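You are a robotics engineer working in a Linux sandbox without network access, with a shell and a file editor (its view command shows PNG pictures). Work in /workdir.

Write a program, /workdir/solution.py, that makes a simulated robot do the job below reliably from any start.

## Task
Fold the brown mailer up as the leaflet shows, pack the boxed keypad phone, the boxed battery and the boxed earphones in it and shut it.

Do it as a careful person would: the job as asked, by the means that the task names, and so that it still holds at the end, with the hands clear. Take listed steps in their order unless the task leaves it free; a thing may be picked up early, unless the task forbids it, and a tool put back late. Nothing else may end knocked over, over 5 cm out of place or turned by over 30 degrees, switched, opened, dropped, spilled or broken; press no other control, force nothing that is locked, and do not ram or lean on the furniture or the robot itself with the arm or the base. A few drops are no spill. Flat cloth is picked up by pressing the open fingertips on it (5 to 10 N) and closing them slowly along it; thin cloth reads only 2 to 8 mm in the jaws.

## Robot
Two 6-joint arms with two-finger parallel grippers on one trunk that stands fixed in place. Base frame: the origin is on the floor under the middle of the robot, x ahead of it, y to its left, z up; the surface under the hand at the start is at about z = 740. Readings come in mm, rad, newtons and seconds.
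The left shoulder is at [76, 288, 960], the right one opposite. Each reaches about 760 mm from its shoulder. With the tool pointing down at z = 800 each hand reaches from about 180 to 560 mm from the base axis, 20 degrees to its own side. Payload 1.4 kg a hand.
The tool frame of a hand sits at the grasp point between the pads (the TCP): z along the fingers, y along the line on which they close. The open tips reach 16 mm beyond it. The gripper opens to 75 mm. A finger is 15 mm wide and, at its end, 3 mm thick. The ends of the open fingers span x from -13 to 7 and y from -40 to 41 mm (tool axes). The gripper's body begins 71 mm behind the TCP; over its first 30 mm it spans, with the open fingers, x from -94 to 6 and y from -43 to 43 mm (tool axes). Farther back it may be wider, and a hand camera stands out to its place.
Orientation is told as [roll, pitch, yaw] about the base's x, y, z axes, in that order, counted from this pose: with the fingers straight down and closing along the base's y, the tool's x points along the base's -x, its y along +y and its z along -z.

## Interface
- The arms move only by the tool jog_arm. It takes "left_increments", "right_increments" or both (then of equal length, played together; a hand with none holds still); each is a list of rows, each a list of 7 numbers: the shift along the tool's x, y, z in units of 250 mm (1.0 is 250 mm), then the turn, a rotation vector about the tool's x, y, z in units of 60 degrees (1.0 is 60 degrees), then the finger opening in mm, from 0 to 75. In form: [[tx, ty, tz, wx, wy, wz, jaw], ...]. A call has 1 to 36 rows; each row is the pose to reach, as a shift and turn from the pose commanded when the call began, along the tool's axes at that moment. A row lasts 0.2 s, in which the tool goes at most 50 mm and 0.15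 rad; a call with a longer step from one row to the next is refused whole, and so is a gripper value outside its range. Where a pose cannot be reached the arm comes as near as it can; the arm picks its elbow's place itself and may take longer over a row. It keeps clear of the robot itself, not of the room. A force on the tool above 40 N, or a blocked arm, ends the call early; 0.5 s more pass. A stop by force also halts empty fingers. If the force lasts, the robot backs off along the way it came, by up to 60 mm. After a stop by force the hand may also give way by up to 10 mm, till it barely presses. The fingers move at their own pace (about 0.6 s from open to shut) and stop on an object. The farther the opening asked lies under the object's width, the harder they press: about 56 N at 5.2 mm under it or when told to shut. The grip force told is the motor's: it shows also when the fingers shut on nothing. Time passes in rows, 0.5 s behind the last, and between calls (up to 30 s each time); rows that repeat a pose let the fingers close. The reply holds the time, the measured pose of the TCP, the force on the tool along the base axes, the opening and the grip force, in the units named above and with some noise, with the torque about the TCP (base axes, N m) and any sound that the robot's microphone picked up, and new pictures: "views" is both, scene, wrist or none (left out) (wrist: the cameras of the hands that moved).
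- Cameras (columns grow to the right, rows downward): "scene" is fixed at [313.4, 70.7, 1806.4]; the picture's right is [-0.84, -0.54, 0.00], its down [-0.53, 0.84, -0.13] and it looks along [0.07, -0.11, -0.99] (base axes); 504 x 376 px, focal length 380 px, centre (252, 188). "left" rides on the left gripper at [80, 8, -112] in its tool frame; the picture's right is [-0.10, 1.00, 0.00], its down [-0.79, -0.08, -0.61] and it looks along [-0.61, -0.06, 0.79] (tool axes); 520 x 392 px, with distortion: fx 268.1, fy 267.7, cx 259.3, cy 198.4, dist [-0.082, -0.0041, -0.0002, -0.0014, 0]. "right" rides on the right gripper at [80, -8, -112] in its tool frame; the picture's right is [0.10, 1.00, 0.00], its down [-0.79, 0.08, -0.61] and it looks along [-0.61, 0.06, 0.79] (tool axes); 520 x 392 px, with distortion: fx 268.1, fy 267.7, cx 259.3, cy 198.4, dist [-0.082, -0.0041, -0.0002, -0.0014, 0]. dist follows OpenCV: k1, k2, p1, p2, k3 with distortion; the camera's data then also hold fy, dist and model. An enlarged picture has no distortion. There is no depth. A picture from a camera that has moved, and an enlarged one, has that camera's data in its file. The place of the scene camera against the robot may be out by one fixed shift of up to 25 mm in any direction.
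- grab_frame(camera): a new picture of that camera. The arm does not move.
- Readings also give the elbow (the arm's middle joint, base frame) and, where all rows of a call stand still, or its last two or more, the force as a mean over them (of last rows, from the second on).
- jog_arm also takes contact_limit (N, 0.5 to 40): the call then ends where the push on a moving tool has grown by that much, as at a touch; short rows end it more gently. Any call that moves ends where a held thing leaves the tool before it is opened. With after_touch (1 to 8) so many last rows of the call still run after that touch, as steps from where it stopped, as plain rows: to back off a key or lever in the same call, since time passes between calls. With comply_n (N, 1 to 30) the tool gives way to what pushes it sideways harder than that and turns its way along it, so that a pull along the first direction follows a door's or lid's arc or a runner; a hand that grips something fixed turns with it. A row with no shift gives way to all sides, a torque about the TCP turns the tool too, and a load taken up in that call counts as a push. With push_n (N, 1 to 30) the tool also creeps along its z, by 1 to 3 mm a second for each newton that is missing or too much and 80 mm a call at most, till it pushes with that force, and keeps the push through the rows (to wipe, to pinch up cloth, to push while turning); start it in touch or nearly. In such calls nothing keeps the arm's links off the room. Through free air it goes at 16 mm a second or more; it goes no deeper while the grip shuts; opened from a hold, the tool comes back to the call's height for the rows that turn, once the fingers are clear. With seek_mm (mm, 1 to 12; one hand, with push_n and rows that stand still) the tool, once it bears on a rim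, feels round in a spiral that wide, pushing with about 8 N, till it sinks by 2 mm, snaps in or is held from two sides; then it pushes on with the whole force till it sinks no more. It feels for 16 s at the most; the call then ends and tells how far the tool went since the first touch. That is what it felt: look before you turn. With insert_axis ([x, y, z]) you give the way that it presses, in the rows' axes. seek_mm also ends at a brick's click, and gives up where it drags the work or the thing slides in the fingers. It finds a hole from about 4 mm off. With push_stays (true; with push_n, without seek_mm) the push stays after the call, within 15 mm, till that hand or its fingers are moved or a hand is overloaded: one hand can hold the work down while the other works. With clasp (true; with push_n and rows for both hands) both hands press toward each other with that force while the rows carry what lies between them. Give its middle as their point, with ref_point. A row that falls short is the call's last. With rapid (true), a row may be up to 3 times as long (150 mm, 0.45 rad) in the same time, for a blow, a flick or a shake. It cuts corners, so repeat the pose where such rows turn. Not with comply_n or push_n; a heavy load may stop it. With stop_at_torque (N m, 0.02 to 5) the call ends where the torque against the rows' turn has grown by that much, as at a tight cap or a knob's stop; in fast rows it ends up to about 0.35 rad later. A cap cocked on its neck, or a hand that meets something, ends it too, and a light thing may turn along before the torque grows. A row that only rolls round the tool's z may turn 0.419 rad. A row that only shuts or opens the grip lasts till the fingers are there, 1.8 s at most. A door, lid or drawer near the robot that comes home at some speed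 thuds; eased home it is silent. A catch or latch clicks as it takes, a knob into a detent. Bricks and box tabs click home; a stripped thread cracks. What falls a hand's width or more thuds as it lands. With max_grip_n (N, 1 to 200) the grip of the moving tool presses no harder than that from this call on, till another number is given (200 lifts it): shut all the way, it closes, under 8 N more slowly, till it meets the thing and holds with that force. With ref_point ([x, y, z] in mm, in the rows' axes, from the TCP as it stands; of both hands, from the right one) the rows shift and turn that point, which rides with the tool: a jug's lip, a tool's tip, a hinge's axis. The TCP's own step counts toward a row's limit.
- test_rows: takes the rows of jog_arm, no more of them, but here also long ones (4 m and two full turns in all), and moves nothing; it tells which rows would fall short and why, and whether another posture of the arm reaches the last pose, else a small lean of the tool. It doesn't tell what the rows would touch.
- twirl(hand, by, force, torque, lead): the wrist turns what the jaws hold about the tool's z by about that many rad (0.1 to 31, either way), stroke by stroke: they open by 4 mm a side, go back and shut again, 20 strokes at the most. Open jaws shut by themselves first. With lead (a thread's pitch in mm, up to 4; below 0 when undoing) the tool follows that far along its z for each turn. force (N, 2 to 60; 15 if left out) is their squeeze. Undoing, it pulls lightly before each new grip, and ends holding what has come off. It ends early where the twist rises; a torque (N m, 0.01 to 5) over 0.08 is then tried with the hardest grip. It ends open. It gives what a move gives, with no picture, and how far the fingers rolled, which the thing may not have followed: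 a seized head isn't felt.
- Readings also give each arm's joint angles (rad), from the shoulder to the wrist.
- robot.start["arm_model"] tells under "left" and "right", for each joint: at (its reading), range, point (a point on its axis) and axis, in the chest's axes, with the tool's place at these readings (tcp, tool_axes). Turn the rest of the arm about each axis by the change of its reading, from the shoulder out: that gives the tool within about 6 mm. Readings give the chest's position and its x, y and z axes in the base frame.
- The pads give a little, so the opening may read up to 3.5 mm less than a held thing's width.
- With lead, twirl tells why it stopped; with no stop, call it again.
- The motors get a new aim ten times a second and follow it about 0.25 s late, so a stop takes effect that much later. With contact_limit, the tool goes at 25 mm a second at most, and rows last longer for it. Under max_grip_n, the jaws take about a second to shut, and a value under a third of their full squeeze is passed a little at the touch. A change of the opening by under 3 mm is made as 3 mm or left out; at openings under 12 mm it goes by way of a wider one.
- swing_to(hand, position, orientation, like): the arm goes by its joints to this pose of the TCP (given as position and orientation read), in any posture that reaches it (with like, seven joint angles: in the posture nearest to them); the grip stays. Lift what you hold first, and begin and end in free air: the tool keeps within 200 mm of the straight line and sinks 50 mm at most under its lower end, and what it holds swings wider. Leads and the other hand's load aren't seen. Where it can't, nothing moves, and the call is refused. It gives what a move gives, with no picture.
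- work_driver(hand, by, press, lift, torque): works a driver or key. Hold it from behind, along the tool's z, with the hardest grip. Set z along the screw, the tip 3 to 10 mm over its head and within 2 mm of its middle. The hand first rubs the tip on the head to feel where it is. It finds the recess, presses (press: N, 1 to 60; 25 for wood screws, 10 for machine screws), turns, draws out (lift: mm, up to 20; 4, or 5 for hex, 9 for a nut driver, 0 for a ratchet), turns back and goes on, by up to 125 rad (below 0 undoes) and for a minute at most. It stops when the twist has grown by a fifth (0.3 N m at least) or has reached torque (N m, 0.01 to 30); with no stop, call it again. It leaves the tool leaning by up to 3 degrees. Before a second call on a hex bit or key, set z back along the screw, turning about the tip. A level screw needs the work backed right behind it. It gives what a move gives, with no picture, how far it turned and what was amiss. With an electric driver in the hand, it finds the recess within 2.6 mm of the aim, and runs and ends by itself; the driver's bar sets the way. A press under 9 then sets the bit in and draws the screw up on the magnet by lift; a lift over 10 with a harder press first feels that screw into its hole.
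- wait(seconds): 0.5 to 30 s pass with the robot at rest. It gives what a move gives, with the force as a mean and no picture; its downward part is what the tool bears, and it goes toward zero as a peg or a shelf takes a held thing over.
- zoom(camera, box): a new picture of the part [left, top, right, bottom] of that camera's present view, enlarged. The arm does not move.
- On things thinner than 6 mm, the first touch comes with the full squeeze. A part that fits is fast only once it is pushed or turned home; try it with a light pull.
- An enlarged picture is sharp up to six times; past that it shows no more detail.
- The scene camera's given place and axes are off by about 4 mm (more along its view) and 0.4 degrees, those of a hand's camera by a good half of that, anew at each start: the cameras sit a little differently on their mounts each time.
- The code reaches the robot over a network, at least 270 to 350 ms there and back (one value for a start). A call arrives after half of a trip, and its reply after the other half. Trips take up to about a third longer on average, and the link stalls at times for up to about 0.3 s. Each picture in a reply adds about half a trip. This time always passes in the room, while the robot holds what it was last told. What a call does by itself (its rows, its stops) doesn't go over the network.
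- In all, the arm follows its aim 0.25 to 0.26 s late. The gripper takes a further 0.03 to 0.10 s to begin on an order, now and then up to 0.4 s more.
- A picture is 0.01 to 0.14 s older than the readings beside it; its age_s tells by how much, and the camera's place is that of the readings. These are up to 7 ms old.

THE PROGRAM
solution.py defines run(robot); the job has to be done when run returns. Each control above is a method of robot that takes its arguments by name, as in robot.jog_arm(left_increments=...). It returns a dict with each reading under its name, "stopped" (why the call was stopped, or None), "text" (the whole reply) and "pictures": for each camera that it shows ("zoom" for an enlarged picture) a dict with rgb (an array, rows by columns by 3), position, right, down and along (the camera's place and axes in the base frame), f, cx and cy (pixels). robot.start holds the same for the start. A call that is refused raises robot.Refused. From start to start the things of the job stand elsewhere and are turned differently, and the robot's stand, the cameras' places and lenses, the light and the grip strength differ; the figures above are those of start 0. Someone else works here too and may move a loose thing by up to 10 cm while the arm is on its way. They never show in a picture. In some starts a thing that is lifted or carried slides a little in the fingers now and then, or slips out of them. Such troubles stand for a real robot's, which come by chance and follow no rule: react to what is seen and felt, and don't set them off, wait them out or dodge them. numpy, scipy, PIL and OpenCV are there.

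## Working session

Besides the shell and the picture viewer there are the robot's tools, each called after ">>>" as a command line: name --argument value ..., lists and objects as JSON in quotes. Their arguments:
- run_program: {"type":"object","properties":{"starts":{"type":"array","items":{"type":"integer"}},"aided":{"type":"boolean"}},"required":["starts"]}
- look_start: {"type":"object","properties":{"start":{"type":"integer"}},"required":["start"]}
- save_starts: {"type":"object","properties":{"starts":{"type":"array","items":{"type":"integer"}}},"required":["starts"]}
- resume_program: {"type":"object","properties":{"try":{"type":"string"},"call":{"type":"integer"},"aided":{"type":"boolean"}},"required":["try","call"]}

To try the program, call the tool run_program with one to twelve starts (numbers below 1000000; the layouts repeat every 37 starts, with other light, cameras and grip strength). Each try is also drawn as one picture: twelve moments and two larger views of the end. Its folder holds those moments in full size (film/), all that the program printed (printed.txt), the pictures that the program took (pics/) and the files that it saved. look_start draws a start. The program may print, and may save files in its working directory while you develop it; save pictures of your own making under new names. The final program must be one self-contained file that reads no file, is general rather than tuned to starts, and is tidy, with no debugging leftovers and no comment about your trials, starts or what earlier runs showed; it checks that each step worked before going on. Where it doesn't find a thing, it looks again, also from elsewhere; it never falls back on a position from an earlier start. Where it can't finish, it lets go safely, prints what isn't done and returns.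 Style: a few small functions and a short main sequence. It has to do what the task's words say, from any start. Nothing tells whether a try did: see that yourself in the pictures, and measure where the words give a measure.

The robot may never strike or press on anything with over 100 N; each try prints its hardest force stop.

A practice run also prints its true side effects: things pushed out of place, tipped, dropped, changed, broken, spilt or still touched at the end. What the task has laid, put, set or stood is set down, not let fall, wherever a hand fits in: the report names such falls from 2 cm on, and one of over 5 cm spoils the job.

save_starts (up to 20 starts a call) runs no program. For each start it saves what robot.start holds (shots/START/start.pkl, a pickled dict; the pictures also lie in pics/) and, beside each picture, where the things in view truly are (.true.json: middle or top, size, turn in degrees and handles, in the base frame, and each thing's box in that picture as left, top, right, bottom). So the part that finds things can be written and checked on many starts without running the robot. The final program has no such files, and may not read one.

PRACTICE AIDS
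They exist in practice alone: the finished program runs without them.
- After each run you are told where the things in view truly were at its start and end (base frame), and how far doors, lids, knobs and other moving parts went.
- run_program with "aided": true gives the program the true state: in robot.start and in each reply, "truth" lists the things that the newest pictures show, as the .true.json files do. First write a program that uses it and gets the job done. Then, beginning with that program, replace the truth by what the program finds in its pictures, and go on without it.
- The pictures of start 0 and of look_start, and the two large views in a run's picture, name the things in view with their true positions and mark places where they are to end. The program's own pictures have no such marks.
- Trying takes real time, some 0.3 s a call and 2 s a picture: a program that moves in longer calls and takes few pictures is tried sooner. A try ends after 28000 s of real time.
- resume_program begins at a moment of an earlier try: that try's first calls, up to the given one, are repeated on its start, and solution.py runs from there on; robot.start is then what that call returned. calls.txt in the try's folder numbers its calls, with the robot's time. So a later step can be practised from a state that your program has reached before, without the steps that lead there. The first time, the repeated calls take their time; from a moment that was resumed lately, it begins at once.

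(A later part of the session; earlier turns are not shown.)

>>> run_program --starts '[300,301,302,303,304,305,306,307,308,309,310,311]' --aided false

```text
start 300: the program ran to its end; ended at 1338 s after 670 calls; force stops 0; side effects: none; picture: runs/072_start300/film.png
truly, at the start (base frame, mm): brown mailer middle [405.0, 55.0, 741.0], turned 123.0 degrees; boxed keypad phone middle [386.0, 368.0, 749.0], turned -7.0 degrees; brown mailer inside top [401.0, 52.0, 743.0], turned 123.0 degrees; boxed battery middle [284.0, -298.0, 748.0], turned -64.0 degrees; boxed earphones middle [416.0, -293.0, 748.0], turned 92.0 degrees; brown mailer right outer wall middle [334.0, 164.0, 741.0], turned to -0.0 degrees (shut 90.0, open 0.0); brown mailer right wall top middle [315.0, 193.0, 741.0], turned to 0.0 degrees (shut 90.0, open 0.0); brown mailer left lid wing middle [313.0, -136.0, 741.0], turned to 0.0 degrees (shut 90.0, open 0.0); brown mailer right front ear middle [414.0, 205.0, 741.0], turned to -0.0 degrees (shut 90.0, open 0.0); brown mailer right inner wall middle [297.0, 222.0, 741.0], turned to 0.0 degrees (shut 90.0, open 0.0); brown mailer left back ear middle [396.0, -96.0, 741.0], turned to 0.0 degrees (shut 90.0, open 0.0); brown mailer right back ear middle [264.0, 108.0, 741.0], turned to 0.0 degrees (shut 90.0, open 0.0); brown mailer front wall middle [480.0, 104.0, 741.0], turned to 0.0 degrees (shut 90.0, open 0.0); brown mailer back wall middle [329.0, 5.0, 741.0], turned to -0.0 degrees (shut 90.0, open 0.0); brown mailer lid middle [254.0, -43.0, 741.0], turned to -0.0 degrees (shut 90.0, open 0.0); brown mailer left wall top middle [494.0, -84.0, 741.0], turned to 0.0 degrees (shut 90.0, open 0.0)
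truly, at the end (base frame, mm): brown mailer middle [395.0, 21.0, 741.0], turned -90.0 degrees; brown mailer inside top [399.0, 21.0, 743.0], turned -90.0 degrees; boxed battery middle [392.0, 50.0, 770.0], turned 2.0 degrees; boxed earphones middle [393.0, -14.0, 770.0], turned -179.0 degrees; brown mailer left wall top middle [395.0, 117.0, 804.0], turned to 92.5 degrees (shut 90.0, open 0.0); brown mailer right wall top middle [395.0, -74.0, 805.0], turned to 90.1 degrees (shut 90.0, open 0.0); brown mailer left outer wall middle [395.0, 120.0, 773.0], turned to 89.6 degrees (shut 90.0, open 0.0); brown mailer right outer wall middle [395.0, -77.0, 773.0], turned to 89.6 degrees (shut 90.0, open 0.0); brown mailer left front ear middle [361.0, 116.0, 772.0], turned to 89.5 degrees (shut 90.0, open 0.0); brown mailer right front ear middle [361.0, -74.0, 772.0], turned to 89.5 degrees (shut 90.0, open 0.0); brown mailer left lid wing middle [395.0, 109.0, 779.0], turned to 89.0 degrees (shut 90.0, open 0.0); brown mailer left inner wall middle [395.0, 113.0, 773.0], turned to 86.8 degrees (shut 90.0, open 0.0); brown mailer right lid wing middle [395.0, -66.0, 779.0], turned to 89.5 degrees (shut 90.0, open 0.0); brown mailer right inner wall middle [395.0, -70.0, 774.0], turned to 89.3 degrees (shut 90.0, open 0.0); brown mailer left back ear middle [427.0, 116.0, 771.0], turned to 89.5 degrees (shut 90.0, open 0.0); brown mailer right back ear middle [427.0, -74.0, 771.0], turned to 89.5 degrees (shut 90.0, open 0.0)
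truly, parts that move: brown mailer right outer wall turns from 90 (shut) to 0 (open) degrees: -0 at the start, -0.3 to 90.4 on the way, 89.6 at the end; brown mailer right wall top turns from 90 (shut) to 0 (open) degrees: 0 at the start, -0.4 to 99.3 on the way, 90.1 at the end; brown mailer left lid wing turns from 90 (shut) to 0 (open) degrees: 0 at the start, 0 to 162.2 on the way, 89 at the end; brown mailer right front ear turns from 90 (shut) to 0 (open) degrees: -0 at the start, -73.7 to 154.6 on the way, 89.5 at the end; brown mailer right inner wall turns from 90 (shut) to 0 (open) degrees: 0 at the start, 0 to 110.3 on the way, 89.3 at the end; brown mailer left back ear turns from 90 (shut) to 0 (open) degrees: 0 at the start, -42.6 to 158.3 on the way, 89.5 at the end; brown mailer right back ear turns from 90 (shut) to 0 (open) degrees: 0 at the start, -42.6 to 159.7 on the way, 89.5 at the end; brown mailer front wall turns from 90 (shut) to 0 (open) degrees: 0 at the start, 0 to 159.9 on the way, 89.3 at the end
The mailer is packed and shut.

start 301: the program ran to its end; ended at 1329 s after 651 calls; force stops 0; side effects: none; picture: runs/072_start301/film.png
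truly, at the start (base frame, mm): brown mailer middle [316.0, 28.0, 741.0], turned -67.0 degrees; boxed keypad phone middle [289.0, 370.0, 749.0], turned 124.0 degrees; brown mailer inside top [320.0, 29.0, 743.0], turned -67.0 degrees; boxed battery middle [356.0, -301.0, 748.0], turned -72.0 degrees; boxed earphones middle [270.0, -254.0, 748.0], turned 86.0 degrees; brown mailer right inner wall middle [393.0, -156.0, 741.0], turned to 0.0 degrees (shut 90.0, open 0.0); brown mailer right wall top middle [380.0, -124.0, 741.0], turned to 0.0 degrees (shut 90.0, open 0.0); brown mailer right outer wall middle [367.0, -92.0, 741.0], turned to -0.0 degrees (shut 90.0, open 0.0); brown mailer back wall middle [400.0, 63.0, 741.0], turned to -0.0 degrees (shut 90.0, open 0.0); brown mailer left outer wall middle [266.0, 147.0, 741.0], turned to -0.0 degrees (shut 90.0, open 0.0); brown mailer right front ear middle [281.0, -119.0, 741.0], turned to -0.0 degrees (shut 90.0, open 0.0); brown mailer left back ear middle [351.0, 174.0, 741.0], turned to 0.0 degrees (shut 90.0, open 0.0); brown mailer left wall top middle [252.0, 180.0, 741.0], turned to 0.0 degrees (shut 90.0, open 0.0); brown mailer front wall middle [233.0, -7.0, 741.0], turned to 0.0 degrees (shut 90.0, open 0.0); brown mailer left front ear middle [187.0, 105.0, 741.0], turned to -0.0 degrees (shut 90.0, open 0.0); brown mailer right back ear middle [445.0, -49.0, 741.0], turned to 0.0 degrees (shut 90.0, open 0.0)
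truly, at the end (base frame, mm): brown mailer middle [393.0, 8.0, 741.0], turned -91.0 degrees; boxed keypad phone middle [403.0, 14.0, 752.0], turned -91.0 degrees; brown mailer inside top [397.0, 8.0, 743.0], turned -91.0 degrees; boxed earphones middle [390.0, -30.0, 770.0], turned -1.0 degrees; brown mailer left wall top middle [395.0, 104.0, 804.0], turned to 91.1 degrees (shut 90.0, open 0.0); brown mailer right wall top middle [390.0, -87.0, 804.0], turned to 91.3 degrees (shut 90.0, open 0.0); brown mailer left outer wall middle [395.0, 107.0, 773.0], turned to 89.6 degrees (shut 90.0, open 0.0); brown mailer left front ear middle [362.0, 104.0, 772.0], turned to 89.5 degrees (shut 90.0, open 0.0); brown mailer right outer wall middle [390.0, -90.0, 773.0], turned to 89.6 degrees (shut 90.0, open 0.0); brown mailer left lid wing middle [395.0, 96.0, 779.0], turned to 89.0 degrees (shut 90.0, open 0.0); brown mailer left inner wall middle [395.0, 100.0, 773.0], turned to 88.2 degrees (shut 90.0, open 0.0); brown mailer right front ear middle [357.0, -86.0, 772.0], turned to 89.5 degrees (shut 90.0, open 0.0); brown mailer right inner wall middle [390.0, -83.0, 773.0], turned to 88.1 degrees (shut 90.0, open 0.0); brown mailer right lid wing middle [391.0, -76.0, 779.0], turned to 95.4 degrees (shut 90.0, open 0.0); brown mailer left back ear middle [427.0, 103.0, 771.0], turned to 89.5 degrees (shut 90.0, open 0.0); brown mailer right back ear middle [422.0, -88.0, 771.0], turned to 89.5 degrees (shut 90.0, open 0.0)
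truly, parts that move: brown mailer right inner wall turns from 90 (shut) to 0 (open) degrees: 0 at the start, 0 to 110.6 on the way, 88.1 at the end; brown mailer right wall top turns from 90 (shut) to 0 (open) degrees: 0 at the start, -0.4 to 99.3 on the way, 91.3 at the end; brown mailer right outer wall turns from 90 (shut) to 0 (open) degrees: -0 at the start, -0.3 to 90.4 on the way, 89.6 at the end; brown mailer back wall turns from 90 (shut) to 0 (open) degrees: -0 at the start, -0 to 150.9 on the way, 91.2 at the end; brown mailer left outer wall turns from 90 (shut) to 0 (open) degrees: -0 at the start, -6.1 to 90.4 on the way, 89.6 at the end; brown mailer right front ear turns from 90 (shut) to 0 (open) degrees: -0 at the start, -71.4 to 154.6 on the way, 89.5 at the end; brown mailer left back ear turns from 90 (shut) to 0 (open) degrees: 0 at the start, -36.4 to 161 on the way, 89.5 at the end; brown mailer left wall top turns from 90 (shut) to 0 (open) degrees: 0 at the start, -0.1 to 99.1 on the way, 91.1 at the end
The mailer is packed and shut.

start 302: the program ran to its end; ended at 1425 s after 690 calls; force stops 0; side effects: none; picture: runs/072_start302/film.png
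truly, at the start (base frame, mm): brown mailer middle [411.0, 168.0, 741.0], turned -157.0 degrees; boxed keypad phone middle [283.0, 392.0, 749.0], turned 17.0 degrees; brown mailer inside top [412.0, 165.0, 743.0], turned -157.0 degrees; boxed battery middle [288.0, -248.0, 748.0], turned 72.0 degrees; boxed earphones middle [431.0, -211.0, 748.0], turned -111.0 degrees; brown mailer right lid wing middle [378.0, -40.0, 741.0], turned to 0.0 degrees (shut 90.0, open 0.0); brown mailer right back ear middle [333.0, 39.0, 741.0], turned to 0.0 degrees (shut 90.0, open 0.0); brown mailer front wall middle [376.0, 252.0, 741.0], turned to 0.0 degrees (shut 90.0, open 0.0); brown mailer right front ear middle [264.0, 204.0, 741.0], turned to -0.0 degrees (shut 90.0, open 0.0); brown mailer lid middle [480.0, 3.0, 741.0], turned to -0.0 degrees (shut 90.0, open 0.0); brown mailer tuck flap middle [513.0, -76.0, 741.0], turned to -0.0 degrees (shut 90.0, open 0.0); brown mailer right wall top middle [259.0, 105.0, 741.0], turned to 0.0 degrees (shut 90.0, open 0.0); brown mailer right inner wall middle [227.0, 92.0, 741.0], turned to 0.0 degrees (shut 90.0, open 0.0); brown mailer right outer wall middle [291.0, 118.0, 741.0], turned to -0.0 degrees (shut 90.0, open 0.0); brown mailer back wall middle [446.0, 85.0, 741.0], turned to -0.0 degrees (shut 90.0, open 0.0); brown mailer left front ear middle [488.0, 298.0, 741.0], turned to -0.0 degrees (shut 90.0, open 0.0)
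truly, at the end (base frame, mm): brown mailer middle [410.0, 19.0, 741.0], turned -90.0 degrees; boxed keypad phone middle [419.0, 29.0, 752.0], turned -91.0 degrees; brown mailer inside top [414.0, 19.0, 743.0], turned -90.0 degrees; boxed battery middle [408.0, 48.0, 770.0], turned 1.0 degrees; boxed earphones middle [406.0, -16.0, 770.0], turned -179.0 degrees; brown mailer right wall top middle [409.0, -76.0, 805.0], turned to 89.8 degrees (shut 90.0, open 0.0); brown mailer left wall top middle [410.0, 114.0, 804.0], turned to 92.0 degrees (shut 90.0, open 0.0); brown mailer right outer wall middle [409.0, -80.0, 773.0], turned to 89.6 degrees (shut 90.0, open 0.0); brown mailer right front ear middle [376.0, -76.0, 772.0], turned to 89.5 degrees (shut 90.0, open 0.0); brown mailer left outer wall middle [410.0, 118.0, 773.0], turned to 89.6 degrees (shut 90.0, open 0.0); brown mailer right lid wing middle [410.0, -68.0, 779.0], turned to 90.2 degrees (shut 90.0, open 0.0); brown mailer left front ear middle [377.0, 114.0, 772.0], turned to 89.5 degrees (shut 90.0, open 0.0); brown mailer right inner wall middle [409.0, -72.0, 774.0], turned to 89.6 degrees (shut 90.0, open 0.0); brown mailer left lid wing middle [411.0, 106.0, 779.0], turned to 89.0 degrees (shut 90.0, open 0.0); brown mailer left inner wall middle [410.0, 110.0, 773.0], turned to 87.4 degrees (shut 90.0, open 0.0); brown mailer right back ear middle [441.0, -76.0, 771.0], turned to 89.5 degrees (shut 90.0, open 0.0)
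truly, parts that move: brown mailer right lid wing turns from 90 (shut) to 0 (open) degrees: 0 at the start, -0.2 to 168.4 on the way, 90.2 at the end; brown mailer right back ear turns from 90 (shut) to 0 (open) degrees: 0 at the start, -32.9 to 158 on the way, 89.5 at the end; brown mailer front wall turns from 90 (shut) to 0 (open) degrees: 0 at the start, 0 to 158.5 on the way, 89.3 at the end; brown mailer right front ear turns from 90 (shut) to 0 (open) degrees: -0 at the start, -69.5 to 154.2 on the way, 89.5 at the end; brown mailer lid turns from 90 (shut) to 0 (open) degrees: -0 at the start, -9.2 to 91.3 on the way, 90.9 at the end; brown mailer tuck flap turns from 90 (shut) to 0 (open) degrees: -0 at the start, -1.2 to 140.1 on the way, 88.7 at the end; brown mailer right wall top turns from 90 (shut) to 0 (open) degrees: 0 at the start, -0.4 to 99.6 on the way, 89.8 at the end; brown mailer right inner wall turns from 90 (shut) to 0 (open) degrees: 0 at the start, 0 to 111.1 on the way, 89.6 at the end
The mailer is packed and shut.

start 303: the program ran to its end; ended at 1377 s after 692 calls; force stops 0; side effects: none; picture: runs/072_start303/film.png
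truly, at the start (base frame, mm): brown mailer middle [325.0, 61.0, 741.0], turned -87.0 degrees; boxed keypad phone middle [426.0, 388.0, 749.0], turned 98.0 degrees; brown mailer inside top [329.0, 61.0, 743.0], turned -87.0 degrees; boxed battery middle [370.0, -238.0, 748.0], turned -9.0 degrees; boxed earphones middle [557.0, -141.0, 748.0], turned 109.0 degrees; brown mailer left wall top middle [316.0, 226.0, 741.0], turned to 0.0 degrees (shut 90.0, open 0.0); brown mailer left outer wall middle [318.0, 191.0, 741.0], turned to -0.0 degrees (shut 90.0, open 0.0); brown mailer left inner wall middle [314.0, 260.0, 741.0], turned to 0.0 degrees (shut 90.0, open 0.0); brown mailer left back ear middle [408.0, 187.0, 741.0], turned to 0.0 degrees (shut 90.0, open 0.0); brown mailer left front ear middle [230.0, 177.0, 741.0], turned to -0.0 degrees (shut 90.0, open 0.0); brown mailer right front ear middle [243.0, -65.0, 741.0], turned to -0.0 degrees (shut 90.0, open 0.0); brown mailer back wall middle [416.0, 66.0, 741.0], turned to -0.0 degrees (shut 90.0, open 0.0); brown mailer left lid wing middle [499.0, 181.0, 741.0], turned to 0.0 degrees (shut 90.0, open 0.0); brown mailer right outer wall middle [333.0, -69.0, 741.0], turned to -0.0 degrees (shut 90.0, open 0.0); brown mailer right wall top middle [335.0, -104.0, 741.0], turned to 0.0 degrees (shut 90.0, open 0.0); brown mailer front wall middle [235.0, 56.0, 741.0], turned to -0.0 degrees (shut 90.0, open 0.0)
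truly, at the end (base frame, mm): brown mailer middle [392.0, 18.0, 741.0], turned -92.0 degrees; boxed keypad phone middle [404.0, 20.0, 752.0], turned -91.0 degrees; brown mailer inside top [396.0, 18.0, 743.0], turned -92.0 degrees; boxed battery middle [391.0, 46.0, 770.0], turned 0.0 degrees; boxed earphones middle [388.0, -20.0, 770.0], turned -1.0 degrees; brown mailer left wall top middle [395.0, 114.0, 804.0], turned to 91.5 degrees (shut 90.0, open 0.0); brown mailer right wall top middle [389.0, -77.0, 805.0], turned to 87.2 degrees (shut 90.0, open 0.0); brown mailer left outer wall middle [395.0, 117.0, 773.0], turned to 89.6 degrees (shut 90.0, open 0.0); brown mailer left front ear middle [362.0, 114.0, 772.0], turned to 89.5 degrees (shut 90.0, open 0.0); brown mailer right outer wall middle [389.0, -80.0, 773.0], turned to 89.6 degrees (shut 90.0, open 0.0); brown mailer left lid wing middle [395.0, 106.0, 779.0], turned to 89.0 degrees (shut 90.0, open 0.0); brown mailer right front ear middle [356.0, -76.0, 772.0], turned to 89.5 degrees (shut 90.0, open 0.0); brown mailer left inner wall middle [395.0, 110.0, 773.0], turned to 87.8 degrees (shut 90.0, open 0.0); brown mailer right lid wing middle [390.0, -69.0, 779.0], turned to 89.5 degrees (shut 90.0, open 0.0); brown mailer right inner wall middle [390.0, -73.0, 774.0], turned to 92.1 degrees (shut 90.0, open 0.0); brown mailer left back ear middle [427.0, 113.0, 771.0], turned to 89.5 degrees (shut 90.0, open 0.0)
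truly, parts that move: brown mailer left wall top turns from 90 (shut) to 0 (open) degrees: 0 at the start, -0.1 to 99.1 on the way, 91.5 at the end; brown mailer left outer wall turns from 90 (shut) to 0 (open) degrees: -0 at the start, -6 to 90.4 on the way, 89.6 at the end; brown mailer left inner wall turns from 90 (shut) to 0 (open) degrees: 0 at the start, 0 to 111.2 on the way, 87.8 at the end; brown mailer left back ear turns from 90 (shut) to 0 (open) degrees: 0 at the start, -36.6 to 158.4 on the way, 89.5 at the end; brown mailer left front ear turns from 90 (shut) to 0 (open) degrees: -0 at the start, -72.6 to 154.8 on the way, 89.5 at the end; brown mailer right front ear turns from 90 (shut) to 0 (open) degrees: -0 at the start, -72.6 to 154.1 on the way, 89.5 at the end; brown mailer back wall turns from 90 (shut) to 0 (open) degrees: -0 at the start, -0 to 150.9 on the way, 91.1 at the end; brown mailer left lid wing turns from 90 (shut) to 0 (open) degrees: 0 at the start, 0 to 168.4 on the way, 89 at the end
The mailer is packed and shut.

start 304: the program ran to its end; ended at 1267 s after 630 calls; force stops 0; side effects: none; picture: runs/072_start304/film.png
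truly, at the start (base frame, mm): brown mailer middle [425.0, -10.0, 741.0], turned -65.0 degrees; boxed keypad phone middle [662.0, 327.0, 749.0], turned -50.0 degrees; brown mailer inside top [428.0, -8.0, 743.0], turned -65.0 degrees; boxed battery middle [402.0, -280.0, 748.0], turned -163.0 degrees; boxed earphones middle [564.0, -329.0, 748.0], turned -128.0 degrees; brown mailer left front ear middle [292.0, 61.0, 741.0], turned to -0.0 degrees (shut 90.0, open 0.0); brown mailer left outer wall middle [369.0, 108.0, 741.0], turned to -0.0 degrees (shut 90.0, open 0.0); brown mailer left wall top middle [354.0, 139.0, 741.0], turned to 0.0 degrees (shut 90.0, open 0.0); brown mailer left inner wall middle [339.0, 170.0, 741.0], turned to 0.0 degrees (shut 90.0, open 0.0); brown mailer front wall middle [343.0, -49.0, 741.0], turned to 0.0 degrees (shut 90.0, open 0.0); brown mailer left back ear middle [453.0, 138.0, 741.0], turned to 0.0 degrees (shut 90.0, open 0.0); brown mailer back wall middle [507.0, 29.0, 741.0], turned to -0.0 degrees (shut 90.0, open 0.0); brown mailer right front ear middle [396.0, -158.0, 741.0], turned to -0.0 degrees (shut 90.0, open 0.0); brown mailer left lid wing middle [540.0, 167.0, 741.0], turned to 0.0 degrees (shut 90.0, open 0.0); brown mailer right outer wall middle [480.0, -127.0, 741.0], turned to -0.0 degrees (shut 90.0, open 0.0); brown mailer right wall top middle [495.0, -159.0, 741.0], turned to 0.0 degrees (shut 90.0, open 0.0)
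truly, at the end (base frame, mm): brown mailer middle [390.0, 21.0, 741.0], turned -87.0 degrees; boxed keypad phone middle [400.0, 26.0, 752.0], turned -87.0 degrees; brown mailer inside top [394.0, 21.0, 743.0], turned -87.0 degrees; boxed battery middle [386.0, 50.0, 770.0], turned -176.0 degrees; boxed earphones middle [390.0, -12.0, 770.0], turned -176.0 degrees; brown mailer right wall top middle [395.0, -74.0, 804.0], turned to 91.8 degrees (shut 90.0, open 0.0); brown mailer left wall top middle [385.0, 116.0, 804.0], turned to 91.2 degrees (shut 90.0, open 0.0); brown mailer right outer wall middle [396.0, -77.0, 773.0], turned to 89.6 degrees (shut 90.0, open 0.0); brown mailer right front ear middle [362.0, -76.0, 772.0], turned to 89.5 degrees (shut 90.0, open 0.0); brown mailer right lid wing middle [396.0, -66.0, 779.0], turned to 89.0 degrees (shut 90.0, open 0.0); brown mailer right inner wall middle [395.0, -70.0, 773.0], turned to 87.6 degrees (shut 90.0, open 0.0); brown mailer left outer wall middle [385.0, 119.0, 773.0], turned to 89.6 degrees (shut 90.0, open 0.0); brown mailer left front ear middle [352.0, 114.0, 772.0], turned to 89.5 degrees (shut 90.0, open 0.0); brown mailer right back ear middle [428.0, -72.0, 771.0], turned to 89.5 degrees (shut 90.0, open 0.0); brown mailer left lid wing middle [386.0, 108.0, 779.0], turned to 89.0 degrees (shut 90.0, open 0.0); brown mailer left inner wall middle [385.0, 112.0, 773.0], turned to 88.2 degrees (shut 90.0, open 0.0)
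truly, parts that move: brown mailer left front ear turns from 90 (shut) to 0 (open) degrees: -0 at the start, -73.6 to 154.3 on the way, 89.5 at the end; brown mailer left outer wall turns from 90 (shut) to 0 (open) degrees: -0 at the start, -5.8 to 90.4 on the way, 89.6 at the end; brown mailer left wall top turns from 90 (shut) to 0 (open) degrees: 0 at the start, -0.2 to 99 on the way, 91.2 at the end; brown mailer left inner wall turns from 90 (shut) to 0 (open) degrees: 0 at the start, 0 to 111.4 on the way, 88.2 at the end; brown mailer front wall turns from 90 (shut) to 0 (open) degrees: 0 at the start, 0 to 159.7 on the way, 89.3 at the end; brown mailer left back ear turns from 90 (shut) to 0 (open) degrees: 0 at the start, -35.8 to 157.7 on the way, 89.5 at the end; brown mailer back wall turns from 90 (shut) to 0 (open) degrees: -0 at the start, -0 to 150.8 on the way, 90.9 at the end; brown mailer right front ear turns from 90 (shut) to 0 (open) degrees: -0 at the start, -73.6 to 154 on the way, 89.5 at the end
The mailer is packed and shut.

start 305: the program ran to its end; ended at 1590 s after 757 calls; force stops 2, the hardest at 40 N; side effects: none; picture: runs/072_start305/film.png
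truly, at the start (base frame, mm): brown mailer middle [388.0, 102.0, 741.0], turned 124.0 degrees; boxed keypad phone middle [486.0, 363.0, 749.0], turned 77.0 degrees; brown mailer inside top [385.0, 100.0, 743.0], turned 124.0 degrees; boxed battery middle [366.0, -229.0, 748.0], turned 166.0 degrees; boxed earphones middle [512.0, -364.0, 748.0], turned 63.0 degrees; brown mailer right outer wall middle [314.0, 210.0, 741.0], turned to -0.0 degrees (shut 90.0, open 0.0); brown mailer right wall top middle [295.0, 238.0, 741.0], turned to 0.0 degrees (shut 90.0, open 0.0); brown mailer right front ear middle [393.0, 253.0, 741.0], turned to -0.0 degrees (shut 90.0, open 0.0); brown mailer left lid wing middle [302.0, -90.0, 741.0], turned to 0.0 degrees (shut 90.0, open 0.0); brown mailer right inner wall middle [275.0, 267.0, 741.0], turned to 0.0 degrees (shut 90.0, open 0.0); brown mailer right back ear middle [246.0, 152.0, 741.0], turned to 0.0 degrees (shut 90.0, open 0.0); brown mailer front wall middle [462.0, 153.0, 741.0], turned to 0.0 degrees (shut 90.0, open 0.0); brown mailer left back ear middle [383.0, -48.0, 741.0], turned to 0.0 degrees (shut 90.0, open 0.0); brown mailer back wall middle [313.0, 51.0, 741.0], turned to -0.0 degrees (shut 90.0, open 0.0); brown mailer left inner wall middle [501.0, -62.0, 741.0], turned to 0.0 degrees (shut 90.0, open 0.0); brown mailer left wall top middle [481.0, -34.0, 741.0], turned to 0.0 degrees (shut 90.0, open 0.0)
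truly, at the end (base frame, mm): brown mailer middle [384.0, 1.0, 741.0], turned -94.0 degrees; boxed keypad phone middle [394.0, 5.0, 752.0], turned -94.0 degrees; brown mailer inside top [388.0, 0.0, 743.0], turned -94.0 degrees; boxed battery middle [383.0, 32.0, 770.0], turned 176.0 degrees; boxed earphones middle [376.0, -33.0, 770.0], turned -3.0 degrees; brown mailer right wall top middle [377.0, -94.0, 804.0], turned to 90.9 degrees (shut 90.0, open 0.0); brown mailer left wall top middle [391.0, 96.0, 805.0], turned to 86.5 degrees (shut 90.0, open 0.0); brown mailer right outer wall middle [377.0, -97.0, 773.0], turned to 89.6 degrees (shut 90.0, open 0.0); brown mailer right front ear middle [344.0, -92.0, 772.0], turned to 89.5 degrees (shut 90.0, open 0.0); brown mailer left outer wall middle [391.0, 99.0, 773.0], turned to 89.6 degrees (shut 90.0, open 0.0); brown mailer right lid wing middle [378.0, -86.0, 779.0], turned to 89.0 degrees (shut 90.0, open 0.0); brown mailer right inner wall middle [377.0, -90.0, 773.0], turned to 88.5 degrees (shut 90.0, open 0.0); brown mailer left lid wing middle [391.0, 88.0, 779.0], turned to 89.1 degrees (shut 90.0, open 0.0); brown mailer left inner wall middle [391.0, 92.0, 774.0], turned to 92.9 degrees (shut 90.0, open 0.0); brown mailer right back ear middle [409.0, -96.0, 771.0], turned to 89.5 degrees (shut 90.0, open 0.0); brown mailer lid middle [384.0, 1.0, 802.0], turned to 91.0 degrees (shut 90.0, open 0.0)
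truly, parts that move: brown mailer right outer wall turns from 90 (shut) to 0 (open) degrees: -0 at the start, -0.3 to 90.4 on the way, 89.6 at the end; brown mailer right wall top turns from 90 (shut) to 0 (open) degrees: 0 at the start, -0.8 to 98.9 on the way, 90.9 at the end; brown mailer right front ear turns from 90 (shut) to 0 (open) degrees: -0 at the start, -72.8 to 154.5 on the way, 89.5 at the end; brown mailer left lid wing turns from 90 (shut) to 0 (open) degrees: 0 at the start, 0 to 166.3 on the way, 89.1 at the end; brown mailer right inner wall turns from 90 (shut) to 0 (open) degrees: 0 at the start, -0.9 to 108.7 on the way, 88.5 at the end; brown mailer right back ear turns from 90 (shut) to 0 (open) degrees: 0 at the start, -34.8 to 159.7 on the way, 89.5 at the end; brown mailer front wall turns from 90 (shut) to 0 (open) degrees: 0 at the start, -0.5 to 159.5 on the way, 89.2 at the end; brown mailer left back ear turns from 90 (shut) to 0 (open) degrees: 0 at the start, -34.8 to 160.6 on the way, 89.5 at the end
Trouble: an arm met something unforeseen
Trouble: an arm met something unforeseen
Trouble: the side flap does not come off the table
The mailer is packed and shut.

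start 306: the program ran to its end; ended at 418 s after 207 calls; force stops 0; side effects: none; picture: runs/072_start306/film.png
truly, at the start (base frame, mm): brown mailer middle [437.0, -60.0, 741.0], turned -99.0 degrees; boxed keypad phone middle [359.0, 304.0, 749.0], turned -42.0 degrees; brown mailer inside top [441.0, -61.0, 743.0], turned -99.0 degrees; boxed battery middle [348.0, -367.0, 748.0], turned -27.0 degrees; boxed earphones middle [518.0, -336.0, 748.0], turned 117.0 degrees; brown mailer right inner wall middle [406.0, -257.0, 741.0], turned to 0.0 degrees (shut 90.0, open 0.0); brown mailer right wall top middle [411.0, -223.0, 741.0], turned to 0.0 degrees (shut 90.0, open 0.0); brown mailer right outer wall middle [417.0, -189.0, 741.0], turned to -0.0 degrees (shut 90.0, open 0.0); brown mailer right front ear middle [330.0, -166.0, 741.0], turned to -0.0 degrees (shut 90.0, open 0.0); brown mailer left front ear middle [368.0, 73.0, 741.0], turned to -0.0 degrees (shut 90.0, open 0.0); brown mailer front wall middle [348.0, -46.0, 741.0], turned to 0.0 degrees (shut 90.0, open 0.0); brown mailer right back ear middle [506.0, -194.0, 741.0], turned to 0.0 degrees (shut 90.0, open 0.0); brown mailer left outer wall middle [457.0, 68.0, 741.0], turned to -0.0 degrees (shut 90.0, open 0.0); brown mailer left wall top middle [463.0, 103.0, 741.0], turned to 0.0 degrees (shut 90.0, open 0.0); brown mailer left inner wall middle [468.0, 137.0, 741.0], turned to 0.0 degrees (shut 90.0, open 0.0); brown mailer back wall middle [527.0, -74.0, 741.0], turned to -0.0 degrees (shut 90.0, open 0.0)
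truly, at the end (base frame, mm): brown mailer middle [348.0, 11.0, 741.0], turned -70.0 degrees; boxed keypad phone middle [347.0, 395.0, 749.0], turned 0.0 degrees; brown mailer inside top [352.0, 12.0, 743.0], turned -70.0 degrees; boxed battery middle [348.0, -367.0, 748.0], turned -27.0 degrees; boxed earphones middle [518.0, -336.0, 748.0], turned 117.0 degrees; brown mailer left inner wall middle [279.0, 198.0, 743.0], turned to 0.9 degrees (shut 90.0, open 0.0); brown mailer left lid wing middle [372.0, 137.0, 862.0], turned to 1.2 degrees (shut 90.0, open 0.0); brown mailer left wall top middle [291.0, 165.0, 742.0], turned to 0.8 degrees (shut 90.0, open 0.0); brown mailer left back ear middle [367.0, 147.0, 771.0], turned to -7.1 degrees (shut 90.0, open 0.0); brown mailer right front ear middle [306.0, -134.0, 742.0], turned to 1.1 degrees (shut 90.0, open 0.0); brown mailer left outer wall middle [303.0, 133.0, 742.0], turned to 0.0 degrees (shut 90.0, open 0.0); brown mailer right inner wall middle [417.0, -176.0, 741.0], turned to 0.1 degrees (shut 90.0, open 0.0); brown mailer right wall top middle [405.0, -144.0, 742.0], turned to -0.1 degrees (shut 90.0, open 0.0); brown mailer left front ear middle [222.0, 94.0, 742.0], turned to 0.0 degrees (shut 90.0, open 0.0); brown mailer right outer wall middle [393.0, -111.0, 742.0], turned to 0.0 degrees (shut 90.0, open 0.0); brown mailer right lid wing middle [449.0, -70.0, 862.0], turned to 0.8 degrees (shut 90.0, open 0.0)
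truly, parts that move: brown mailer right inner wall turns from 90 (shut) to 0 (open) degrees: 0 at the start, 0 to 0.4 on the way, 0.1 at the end; brown mailer right wall top turns from 90 (shut) to 0 (open) degrees: 0 at the start, -0.3 to 0 on the way, -0.1 at the end; brown mailer right outer wall turns from 90 (shut) to 0 (open) degrees: -0 at the start, -0.1 to 1.3 on the way, 0 at the end; brown mailer right front ear turns from 90 (shut) to 0 (open) degrees: -0 at the start, -0 to 1.2 on the way, 1.1 at the end; brown mailer left front ear turns from 90 (shut) to 0 (open) degrees: -0 at the start, -0 to -0 on the way, 0 at the end; brown mailer front wall turns from 90 (shut) to 0 (open) degrees: 0 at the start, 0 to 0.1 on the way, 0.1 at the end; brown mailer right back ear turns from 90 (shut) to 0 (open) degrees: 0 at the start, -26.1 to 0 on the way, -10.2 at the end; brown mailer left outer wall turns from 90 (shut) to 0 (open) degrees: -0 at the start, -5.3 to 0.1 on the way, 0 at the end
Trouble: a finger is caught
Trouble: an arm met something unforeseen
Trouble: an arm met something unforeseen
Trouble: an arm met something unforeseen
Trouble: an arm met something unforeseen
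Trouble: an arm met something unforeseen
Trouble: an arm met something unforeseen
Trouble: an arm met something unforeseen
Trouble: an arm met something unforeseen
Not done: raising the front wall, folding the left ears, folding the right ears, folding the left wall, folding the right wall, packing the phone, packing the battery, packing the earphones, folding the tuck flap, folding the left wing, folding the right wing, shutting the lid

start 307: the program ran to its end; ended at 1461 s after 739 calls; force stops 0; side effects: none; picture: runs/072_start307/film.png
truly, at the start (base frame, mm): brown mailer middle [457.0, 37.0, 741.0], turned 132.0 degrees; boxed keypad phone middle [504.0, 367.0, 749.0], turned 145.0 degrees; brown mailer inside top [454.0, 34.0, 743.0], turned 132.0 degrees; boxed battery middle [416.0, -261.0, 748.0], turned -101.0 degrees; boxed earphones middle [632.0, -224.0, 748.0], turned -53.0 degrees; brown mailer right wall top middle [347.0, 160.0, 741.0], turned to 0.0 degrees (shut 90.0, open 0.0); brown mailer lid middle [323.0, -83.0, 741.0], turned to -0.0 degrees (shut 90.0, open 0.0); brown mailer right inner wall middle [325.0, 185.0, 741.0], turned to 0.0 degrees (shut 90.0, open 0.0); brown mailer tuck flap middle [260.0, -140.0, 741.0], turned to -0.0 degrees (shut 90.0, open 0.0); brown mailer right outer wall middle [371.0, 134.0, 741.0], turned to -0.0 degrees (shut 90.0, open 0.0); brown mailer right back ear middle [310.0, 68.0, 741.0], turned to 0.0 degrees (shut 90.0, open 0.0); brown mailer left lid wing middle [396.0, -166.0, 741.0], turned to 0.0 degrees (shut 90.0, open 0.0); brown mailer back wall middle [390.0, -24.0, 741.0], turned to -0.0 degrees (shut 90.0, open 0.0); brown mailer right lid wing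 middle [249.0, -1.0, 741.0], turned to 0.0 degrees (shut 90.0, open 0.0); brown mailer right front ear middle [443.0, 187.0, 741.0], turned to -0.0 degrees (shut 90.0, open 0.0); brown mailer left back ear middle [471.0, -113.0, 741.0], turned to 0.0 degrees (shut 90.0, open 0.0)
truly, at the end (base frame, mm): brown mailer middle [396.0, 19.0, 741.0], turned -94.0 degrees; boxed keypad phone middle [408.0, 23.0, 752.0], turned 86.0 degrees; brown mailer inside top [400.0, 19.0, 743.0], turned -94.0 degrees; boxed battery middle [396.0, 47.0, 770.0], turned 177.0 degrees; boxed earphones middle [386.0, -18.0, 770.0], turned -4.0 degrees; brown mailer left wall top middle [403.0, 114.0, 805.0], turned to 88.6 degrees (shut 90.0, open 0.0); brown mailer right wall top middle [389.0, -76.0, 805.0], turned to 87.7 degrees (shut 90.0, open 0.0); brown mailer left outer wall middle [403.0, 117.0, 773.0], turned to 89.6 degrees (shut 90.0, open 0.0); brown mailer left front ear middle [369.0, 116.0, 772.0], turned to 89.5 degrees (shut 90.0, open 0.0); brown mailer right outer wall middle [389.0, -79.0, 773.0], turned to 89.6 degrees (shut 90.0, open 0.0); brown mailer left lid wing middle [403.0, 106.0, 779.0], turned to 89.1 degrees (shut 90.0, open 0.0); brown mailer left inner wall middle [402.0, 110.0, 774.0], turned to 90.8 degrees (shut 90.0, open 0.0); brown mailer right front ear middle [356.0, -74.0, 772.0], turned to 89.5 degrees (shut 90.0, open 0.0); brown mailer right inner wall middle [390.0, -72.0, 774.0], turned to 91.7 degrees (shut 90.0, open 0.0); brown mailer right lid wing middle [391.0, -66.0, 779.0], turned to 93.9 degrees (shut 90.0, open 0.0); brown mailer left back ear middle [435.0, 112.0, 771.0], turned to 89.5 degrees (shut 90.0, open 0.0)
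truly, parts that move: brown mailer right wall top turns from 90 (shut) to 0 (open) degrees: 0 at the start, -0.3 to 99.2 on the way, 87.7 at the end; brown mailer lid turns from 90 (shut) to 0 (open) degrees: -0 at the start, -5.3 to 91.2 on the way, 91.2 at the end; brown mailer right inner wall turns from 90 (shut) to 0 (open) degrees: 0 at the start, 0 to 110.4 on the way, 91.7 at the end; brown mailer tuck flap turns from 90 (shut) to 0 (open) degrees: -0 at the start, -0 to 137.8 on the way, 88.4 at the end; brown mailer right outer wall turns from 90 (shut) to 0 (open) degrees: -0 at the start, -0.1 to 90.4 on the way, 89.6 at the end; brown mailer right back ear turns from 90 (shut) to 0 (open) degrees: 0 at the start, -33.9 to 162.7 on the way, 89.5 at the end; brown mailer left lid wing turns from 90 (shut) to 0 (open) degrees: 0 at the start, 0 to 171.3 on the way, 89.1 at the end; brown mailer back wall turns from 90 (shut) to 0 (open) degrees: -0 at the start, -0 to 150.2 on the way, 91.1 at the end
The mailer is packed and shut.

start 308: the program ran to its end; ended at 1256 s after 632 calls; force stops 1, the hardest at 40 N; side effects: none; picture: runs/072_start308/film.png
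truly, at the start (base frame, mm): brown mailer middle [401.0, 78.0, 741.0], turned -88.0 degrees; boxed keypad phone middle [392.0, 409.0, 749.0], turned 149.0 degrees; brown mailer inside top [405.0, 78.0, 743.0], turned -88.0 degrees; boxed battery middle [447.0, -202.0, 748.0], turned 6.0 degrees; boxed earphones middle [554.0, -300.0, 748.0], turned 20.0 degrees; brown mailer left outer wall middle [397.0, 208.0, 741.0], turned to -0.0 degrees (shut 90.0, open 0.0); brown mailer left front ear middle [308.0, 196.0, 741.0], turned to -0.0 degrees (shut 90.0, open 0.0); brown mailer left wall top middle [396.0, 243.0, 741.0], turned to 0.0 degrees (shut 90.0, open 0.0); brown mailer front wall middle [311.0, 75.0, 741.0], turned to 0.0 degrees (shut 90.0, open 0.0); brown mailer left inner wall middle [395.0, 277.0, 741.0], turned to 0.0 degrees (shut 90.0, open 0.0); brown mailer left back ear middle [486.0, 202.0, 741.0], turned to 0.0 degrees (shut 90.0, open 0.0); brown mailer back wall middle [492.0, 81.0, 741.0], turned to -0.0 degrees (shut 90.0, open 0.0); brown mailer right front ear middle [317.0, -46.0, 741.0], turned to -0.0 degrees (shut 90.0, open 0.0); brown mailer right outer wall middle [406.0, -52.0, 741.0], turned to -0.0 degrees (shut 90.0, open 0.0); brown mailer left lid wing middle [578.0, 194.0, 741.0], turned to 0.0 degrees (shut 90.0, open 0.0); brown mailer lid middle [581.0, 84.0, 741.0], turned to -0.0 degrees (shut 90.0, open 0.0)
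truly, at the end (base frame, mm): brown mailer middle [403.0, 22.0, 741.0], turned -92.0 degrees; boxed keypad phone middle [418.0, 25.0, 752.0], turned 89.0 degrees; brown mailer inside top [407.0, 22.0, 743.0], turned -92.0 degrees; boxed battery middle [400.0, 54.0, 770.0], turned -1.0 degrees; boxed earphones middle [400.0, -13.0, 770.0], turned -1.0 degrees; brown mailer left wall top middle [406.0, 117.0, 805.0], turned to 86.0 degrees (shut 90.0, open 0.0); brown mailer right wall top middle [400.0, -73.0, 804.0], turned to 93.9 degrees (shut 90.0, open 0.0); brown mailer right outer wall middle [400.0, -77.0, 773.0], turned to 89.6 degrees (shut 90.0, open 0.0); brown mailer left outer wall middle [406.0, 120.0, 773.0], turned to 89.6 degrees (shut 90.0, open 0.0); brown mailer left front ear middle [373.0, 118.0, 772.0], turned to 89.5 degrees (shut 90.0, open 0.0); brown mailer right front ear middle [367.0, -72.0, 772.0], turned to 89.5 degrees (shut 90.0, open 0.0); brown mailer right lid wing middle [401.0, -66.0, 779.0], turned to 89.0 degrees (shut 90.0, open 0.0); brown mailer left lid wing middle [407.0, 109.0, 779.0], turned to 89.1 degrees (shut 90.0, open 0.0); brown mailer left inner wall middle [406.0, 113.0, 774.0], turned to 93.4 degrees (shut 90.0, open 0.0); brown mailer right inner wall middle [400.0, -70.0, 773.0], turned to 85.4 degrees (shut 90.0, open 0.0); brown mailer right back ear middle [432.0, -74.0, 771.0], turned to 89.5 degrees (shut 90.0, open 0.0)
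truly, parts that move: brown mailer left outer wall turns from 90 (shut) to 0 (open) degrees: -0 at the start, -5.9 to 90.4 on the way, 89.6 at the end; brown mailer left front ear turns from 90 (shut) to 0 (open) degrees: -0 at the start, -23.6 to 154.5 on the way, 89.5 at the end; brown mailer left wall top turns from 90 (shut) to 0 (open) degrees: 0 at the start, -0.1 to 98.5 on the way, 86 at the end; brown mailer front wall turns from 90 (shut) to 0 (open) degrees: 0 at the start, 0 to 144.9 on the way, 89.2 at the end; brown mailer left inner wall turns from 90 (shut) to 0 (open) degrees: 0 at the start, 0 to 110.7 on the way, 93.4 at the end; brown mailer left back ear turns from 90 (shut) to 0 (open) degrees: 0 at the start, -35.2 to 161.8 on the way, 89.5 at the end; brown mailer back wall turns from 90 (shut) to 0 (open) degrees: -0 at the start, -0 to 150.6 on the way, 91.1 at the end; brown mailer right front ear turns from 90 (shut) to 0 (open) degrees: -0 at the start, -22.9 to 154 on the way, 89.5 at the end
Trouble: an arm met something unforeseen
The mailer is packed and shut.

start 309: the program ran to its end; ended at 1298 s after 654 calls; force stops 0; side effects: none; picture: runs/072_start309/film.png
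truly, at the start (base frame, mm): brown mailer middle [306.0, -64.0, 741.0], turned -70.0 degrees; boxed keypad phone middle [477.0, 375.0, 749.0], turned 84.0 degrees; brown mailer inside top [310.0, -63.0, 743.0], turned -70.0 degrees; boxed battery middle [546.0, -321.0, 748.0], turned -58.0 degrees; boxed earphones middle [544.0, -226.0, 748.0], turned 91.0 degrees; brown mailer right outer wall middle [351.0, -186.0, 741.0], turned to -0.0 degrees (shut 90.0, open 0.0); brown mailer right wall top middle [363.0, -219.0, 741.0], turned to 0.0 degrees (shut 90.0, open 0.0); brown mailer right inner wall middle [374.0, -251.0, 741.0], turned to 0.0 degrees (shut 90.0, open 0.0); brown mailer right front ear middle [264.0, -208.0, 741.0], turned to -0.0 degrees (shut 90.0, open 0.0); brown mailer left wall top middle [249.0, 91.0, 741.0], turned to 0.0 degrees (shut 90.0, open 0.0); brown mailer left outer wall middle [261.0, 58.0, 741.0], turned to -0.0 degrees (shut 90.0, open 0.0); brown mailer left inner wall middle [237.0, 123.0, 741.0], turned to 0.0 degrees (shut 90.0, open 0.0); brown mailer right back ear middle [431.0, -147.0, 741.0], turned to 0.0 degrees (shut 90.0, open 0.0); brown mailer left back ear middle [348.0, 80.0, 741.0], turned to 0.0 degrees (shut 90.0, open 0.0); brown mailer left front ear middle [180.0, 19.0, 741.0], turned to -0.0 degrees (shut 90.0, open 0.0); brown mailer front wall middle [221.0, -95.0, 741.0], turned to 0.0 degrees (shut 90.0, open 0.0)
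truly, at the end (base frame, mm): brown mailer middle [421.0, 4.0, 741.0], turned -90.0 degrees; boxed keypad phone middle [432.0, 5.0, 752.0], turned -91.0 degrees; brown mailer inside top [425.0, 4.0, 743.0], turned -90.0 degrees; boxed battery middle [416.0, 34.0, 770.0], turned 0.0 degrees; boxed earphones middle [420.0, -28.0, 770.0], turned 0.0 degrees; brown mailer right wall top middle [421.0, -91.0, 804.0], turned to 91.2 degrees (shut 90.0, open 0.0); brown mailer left wall top middle [422.0, 99.0, 805.0], turned to 88.6 degrees (shut 90.0, open 0.0); brown mailer right outer wall middle [421.0, -95.0, 773.0], turned to 89.6 degrees (shut 90.0, open 0.0); brown mailer right front ear middle [388.0, -91.0, 772.0], turned to 89.5 degrees (shut 90.0, open 0.0); brown mailer left outer wall middle [422.0, 102.0, 773.0], turned to 89.6 degrees (shut 90.0, open 0.0); brown mailer left front ear middle [389.0, 99.0, 772.0], turned to 89.5 degrees (shut 90.0, open 0.0); brown mailer right lid wing middle [421.0, -84.0, 779.0], turned to 89.0 degrees (shut 90.0, open 0.0); brown mailer right inner wall middle [421.0, -88.0, 773.0], turned to 88.2 degrees (shut 90.0, open 0.0); brown mailer left lid wing middle [422.0, 91.0, 779.0], turned to 89.1 degrees (shut 90.0, open 0.0); brown mailer left inner wall middle [422.0, 95.0, 774.0], turned to 90.7 degrees (shut 90.0, open 0.0); brown mailer right back ear middle [453.0, -92.0, 771.0], turned to 89.5 degrees (shut 90.0, open 0.0)
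truly, parts that move: brown mailer right outer wall turns from 90 (shut) to 0 (open) degrees: -0 at the start, -0.3 to 90.4 on the way, 89.6 at the end; brown mailer right wall top turns from 90 (shut) to 0 (open) degrees: 0 at the start, -0.4 to 99 on the way, 91.2 at the end; brown mailer right inner wall turns from 90 (shut) to 0 (open) degrees: 0 at the start, 0 to 106.5 on the way, 88.2 at the end; brown mailer right front ear turns from 90 (shut) to 0 (open) degrees: -0 at the start, -21.8 to 154.3 on the way, 89.5 at the end; brown mailer left wall top turns from 90 (shut) to 0 (open) degrees: 0 at the start, -0.1 to 98.6 on the way, 88.6 at the end; brown mailer left outer wall turns from 90 (shut) to 0 (open) degrees: -0 at the start, -7.1 to 90.4 on the way, 89.6 at the end; brown mailer left inner wall turns from 90 (shut) to 0 (open) degrees: 0 at the start, 0 to 98.9 on the way, 90.7 at the end; brown mailer right back ear turns from 90 (shut) to 0 (open) degrees: 0 at the start, -34 to 161.2 on the way, 89.5 at the end
The mailer is packed and shut.

start 310: the program ran to its end; ended at 401 s after 188 calls; force stops 0; side effects: none; picture: runs/072_start310/film.png
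truly, at the start (base frame, mm): brown mailer middle [466.0, 16.0, 741.0], turned -60.0 degrees; boxed keypad phone middle [370.0, 388.0, 749.0], turned 108.0 degrees; brown mailer inside top [470.0, 18.0, 743.0], turned -60.0 degrees; boxed battery middle [566.0, -305.0, 748.0], turned 0.0 degrees; boxed earphones middle [605.0, -218.0, 748.0], turned -90.0 degrees; brown mailer left front ear middle [329.0, 77.0, 741.0], turned to -0.0 degrees (shut 90.0, open 0.0); brown mailer left wall top middle [384.0, 159.0, 741.0], turned to 0.0 degrees (shut 90.0, open 0.0); brown mailer left inner wall middle [367.0, 189.0, 741.0], turned to 0.0 degrees (shut 90.0, open 0.0); brown mailer left outer wall middle [402.0, 129.0, 741.0], turned to -0.0 degrees (shut 90.0, open 0.0); brown mailer right front ear middle [449.0, -134.0, 741.0], turned to -0.0 degrees (shut 90.0, open 0.0); brown mailer front wall middle [388.0, -29.0, 741.0], turned to 0.0 degrees (shut 90.0, open 0.0); brown mailer left back ear middle [483.0, 165.0, 741.0], turned to 0.0 degrees (shut 90.0, open 0.0); brown mailer right outer wall middle [531.0, -97.0, 741.0], turned to -0.0 degrees (shut 90.0, open 0.0); brown mailer right wall top middle [548.0, -127.0, 741.0], turned to 0.0 degrees (shut 90.0, open 0.0); brown mailer right inner wall middle [565.0, -157.0, 741.0], turned to 0.0 degrees (shut 90.0, open 0.0); brown mailer back wall middle [545.0, 61.0, 741.0], turned to -0.0 degrees (shut 90.0, open 0.0)
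truly, at the end (base frame, mm): brown mailer middle [408.0, -3.0, 741.0], turned -83.0 degrees; boxed keypad phone middle [385.0, 395.0, 749.0], turned 1.0 degrees; brown mailer inside top [412.0, -2.0, 743.0], turned -83.0 degrees; boxed battery middle [561.0, -316.0, 748.0], turned 8.0 degrees; boxed earphones middle [469.0, -332.0, 748.0], turned -180.0 degrees; brown mailer left inner wall middle [385.0, 195.0, 743.0], turned to 1.0 degrees (shut 90.0, open 0.0); brown mailer right inner wall middle [431.0, -201.0, 742.0], turned to 0.2 degrees (shut 90.0, open 0.0); brown mailer left wall top middle [389.0, 161.0, 742.0], turned to 1.0 degrees (shut 90.0, open 0.0); brown mailer right front ear middle [333.0, -134.0, 742.0], turned to 1.1 degrees (shut 90.0, open 0.0); brown mailer right wall top middle [427.0, -167.0, 742.0], turned to -0.2 degrees (shut 90.0, open 0.0); brown mailer left lid wing middle [456.0, 114.0, 863.0], turned to 1.3 degrees (shut 90.0, open 0.0); brown mailer left front ear middle [305.0, 107.0, 742.0], turned to 0.0 degrees (shut 90.0, open 0.0); brown mailer left outer wall middle [393.0, 126.0, 742.0], turned to 0.1 degrees (shut 90.0, open 0.0); brown mailer right outer wall middle [423.0, -132.0, 742.0], turned to 0.0 degrees (shut 90.0, open 0.0); brown mailer right lid wing middle [482.0, -105.0, 863.0], turned to 1.4 degrees (shut 90.0, open 0.0); brown mailer left back ear middle [460.0, 125.0, 771.0], turned to -13.8 degrees (shut 90.0, open 0.0)
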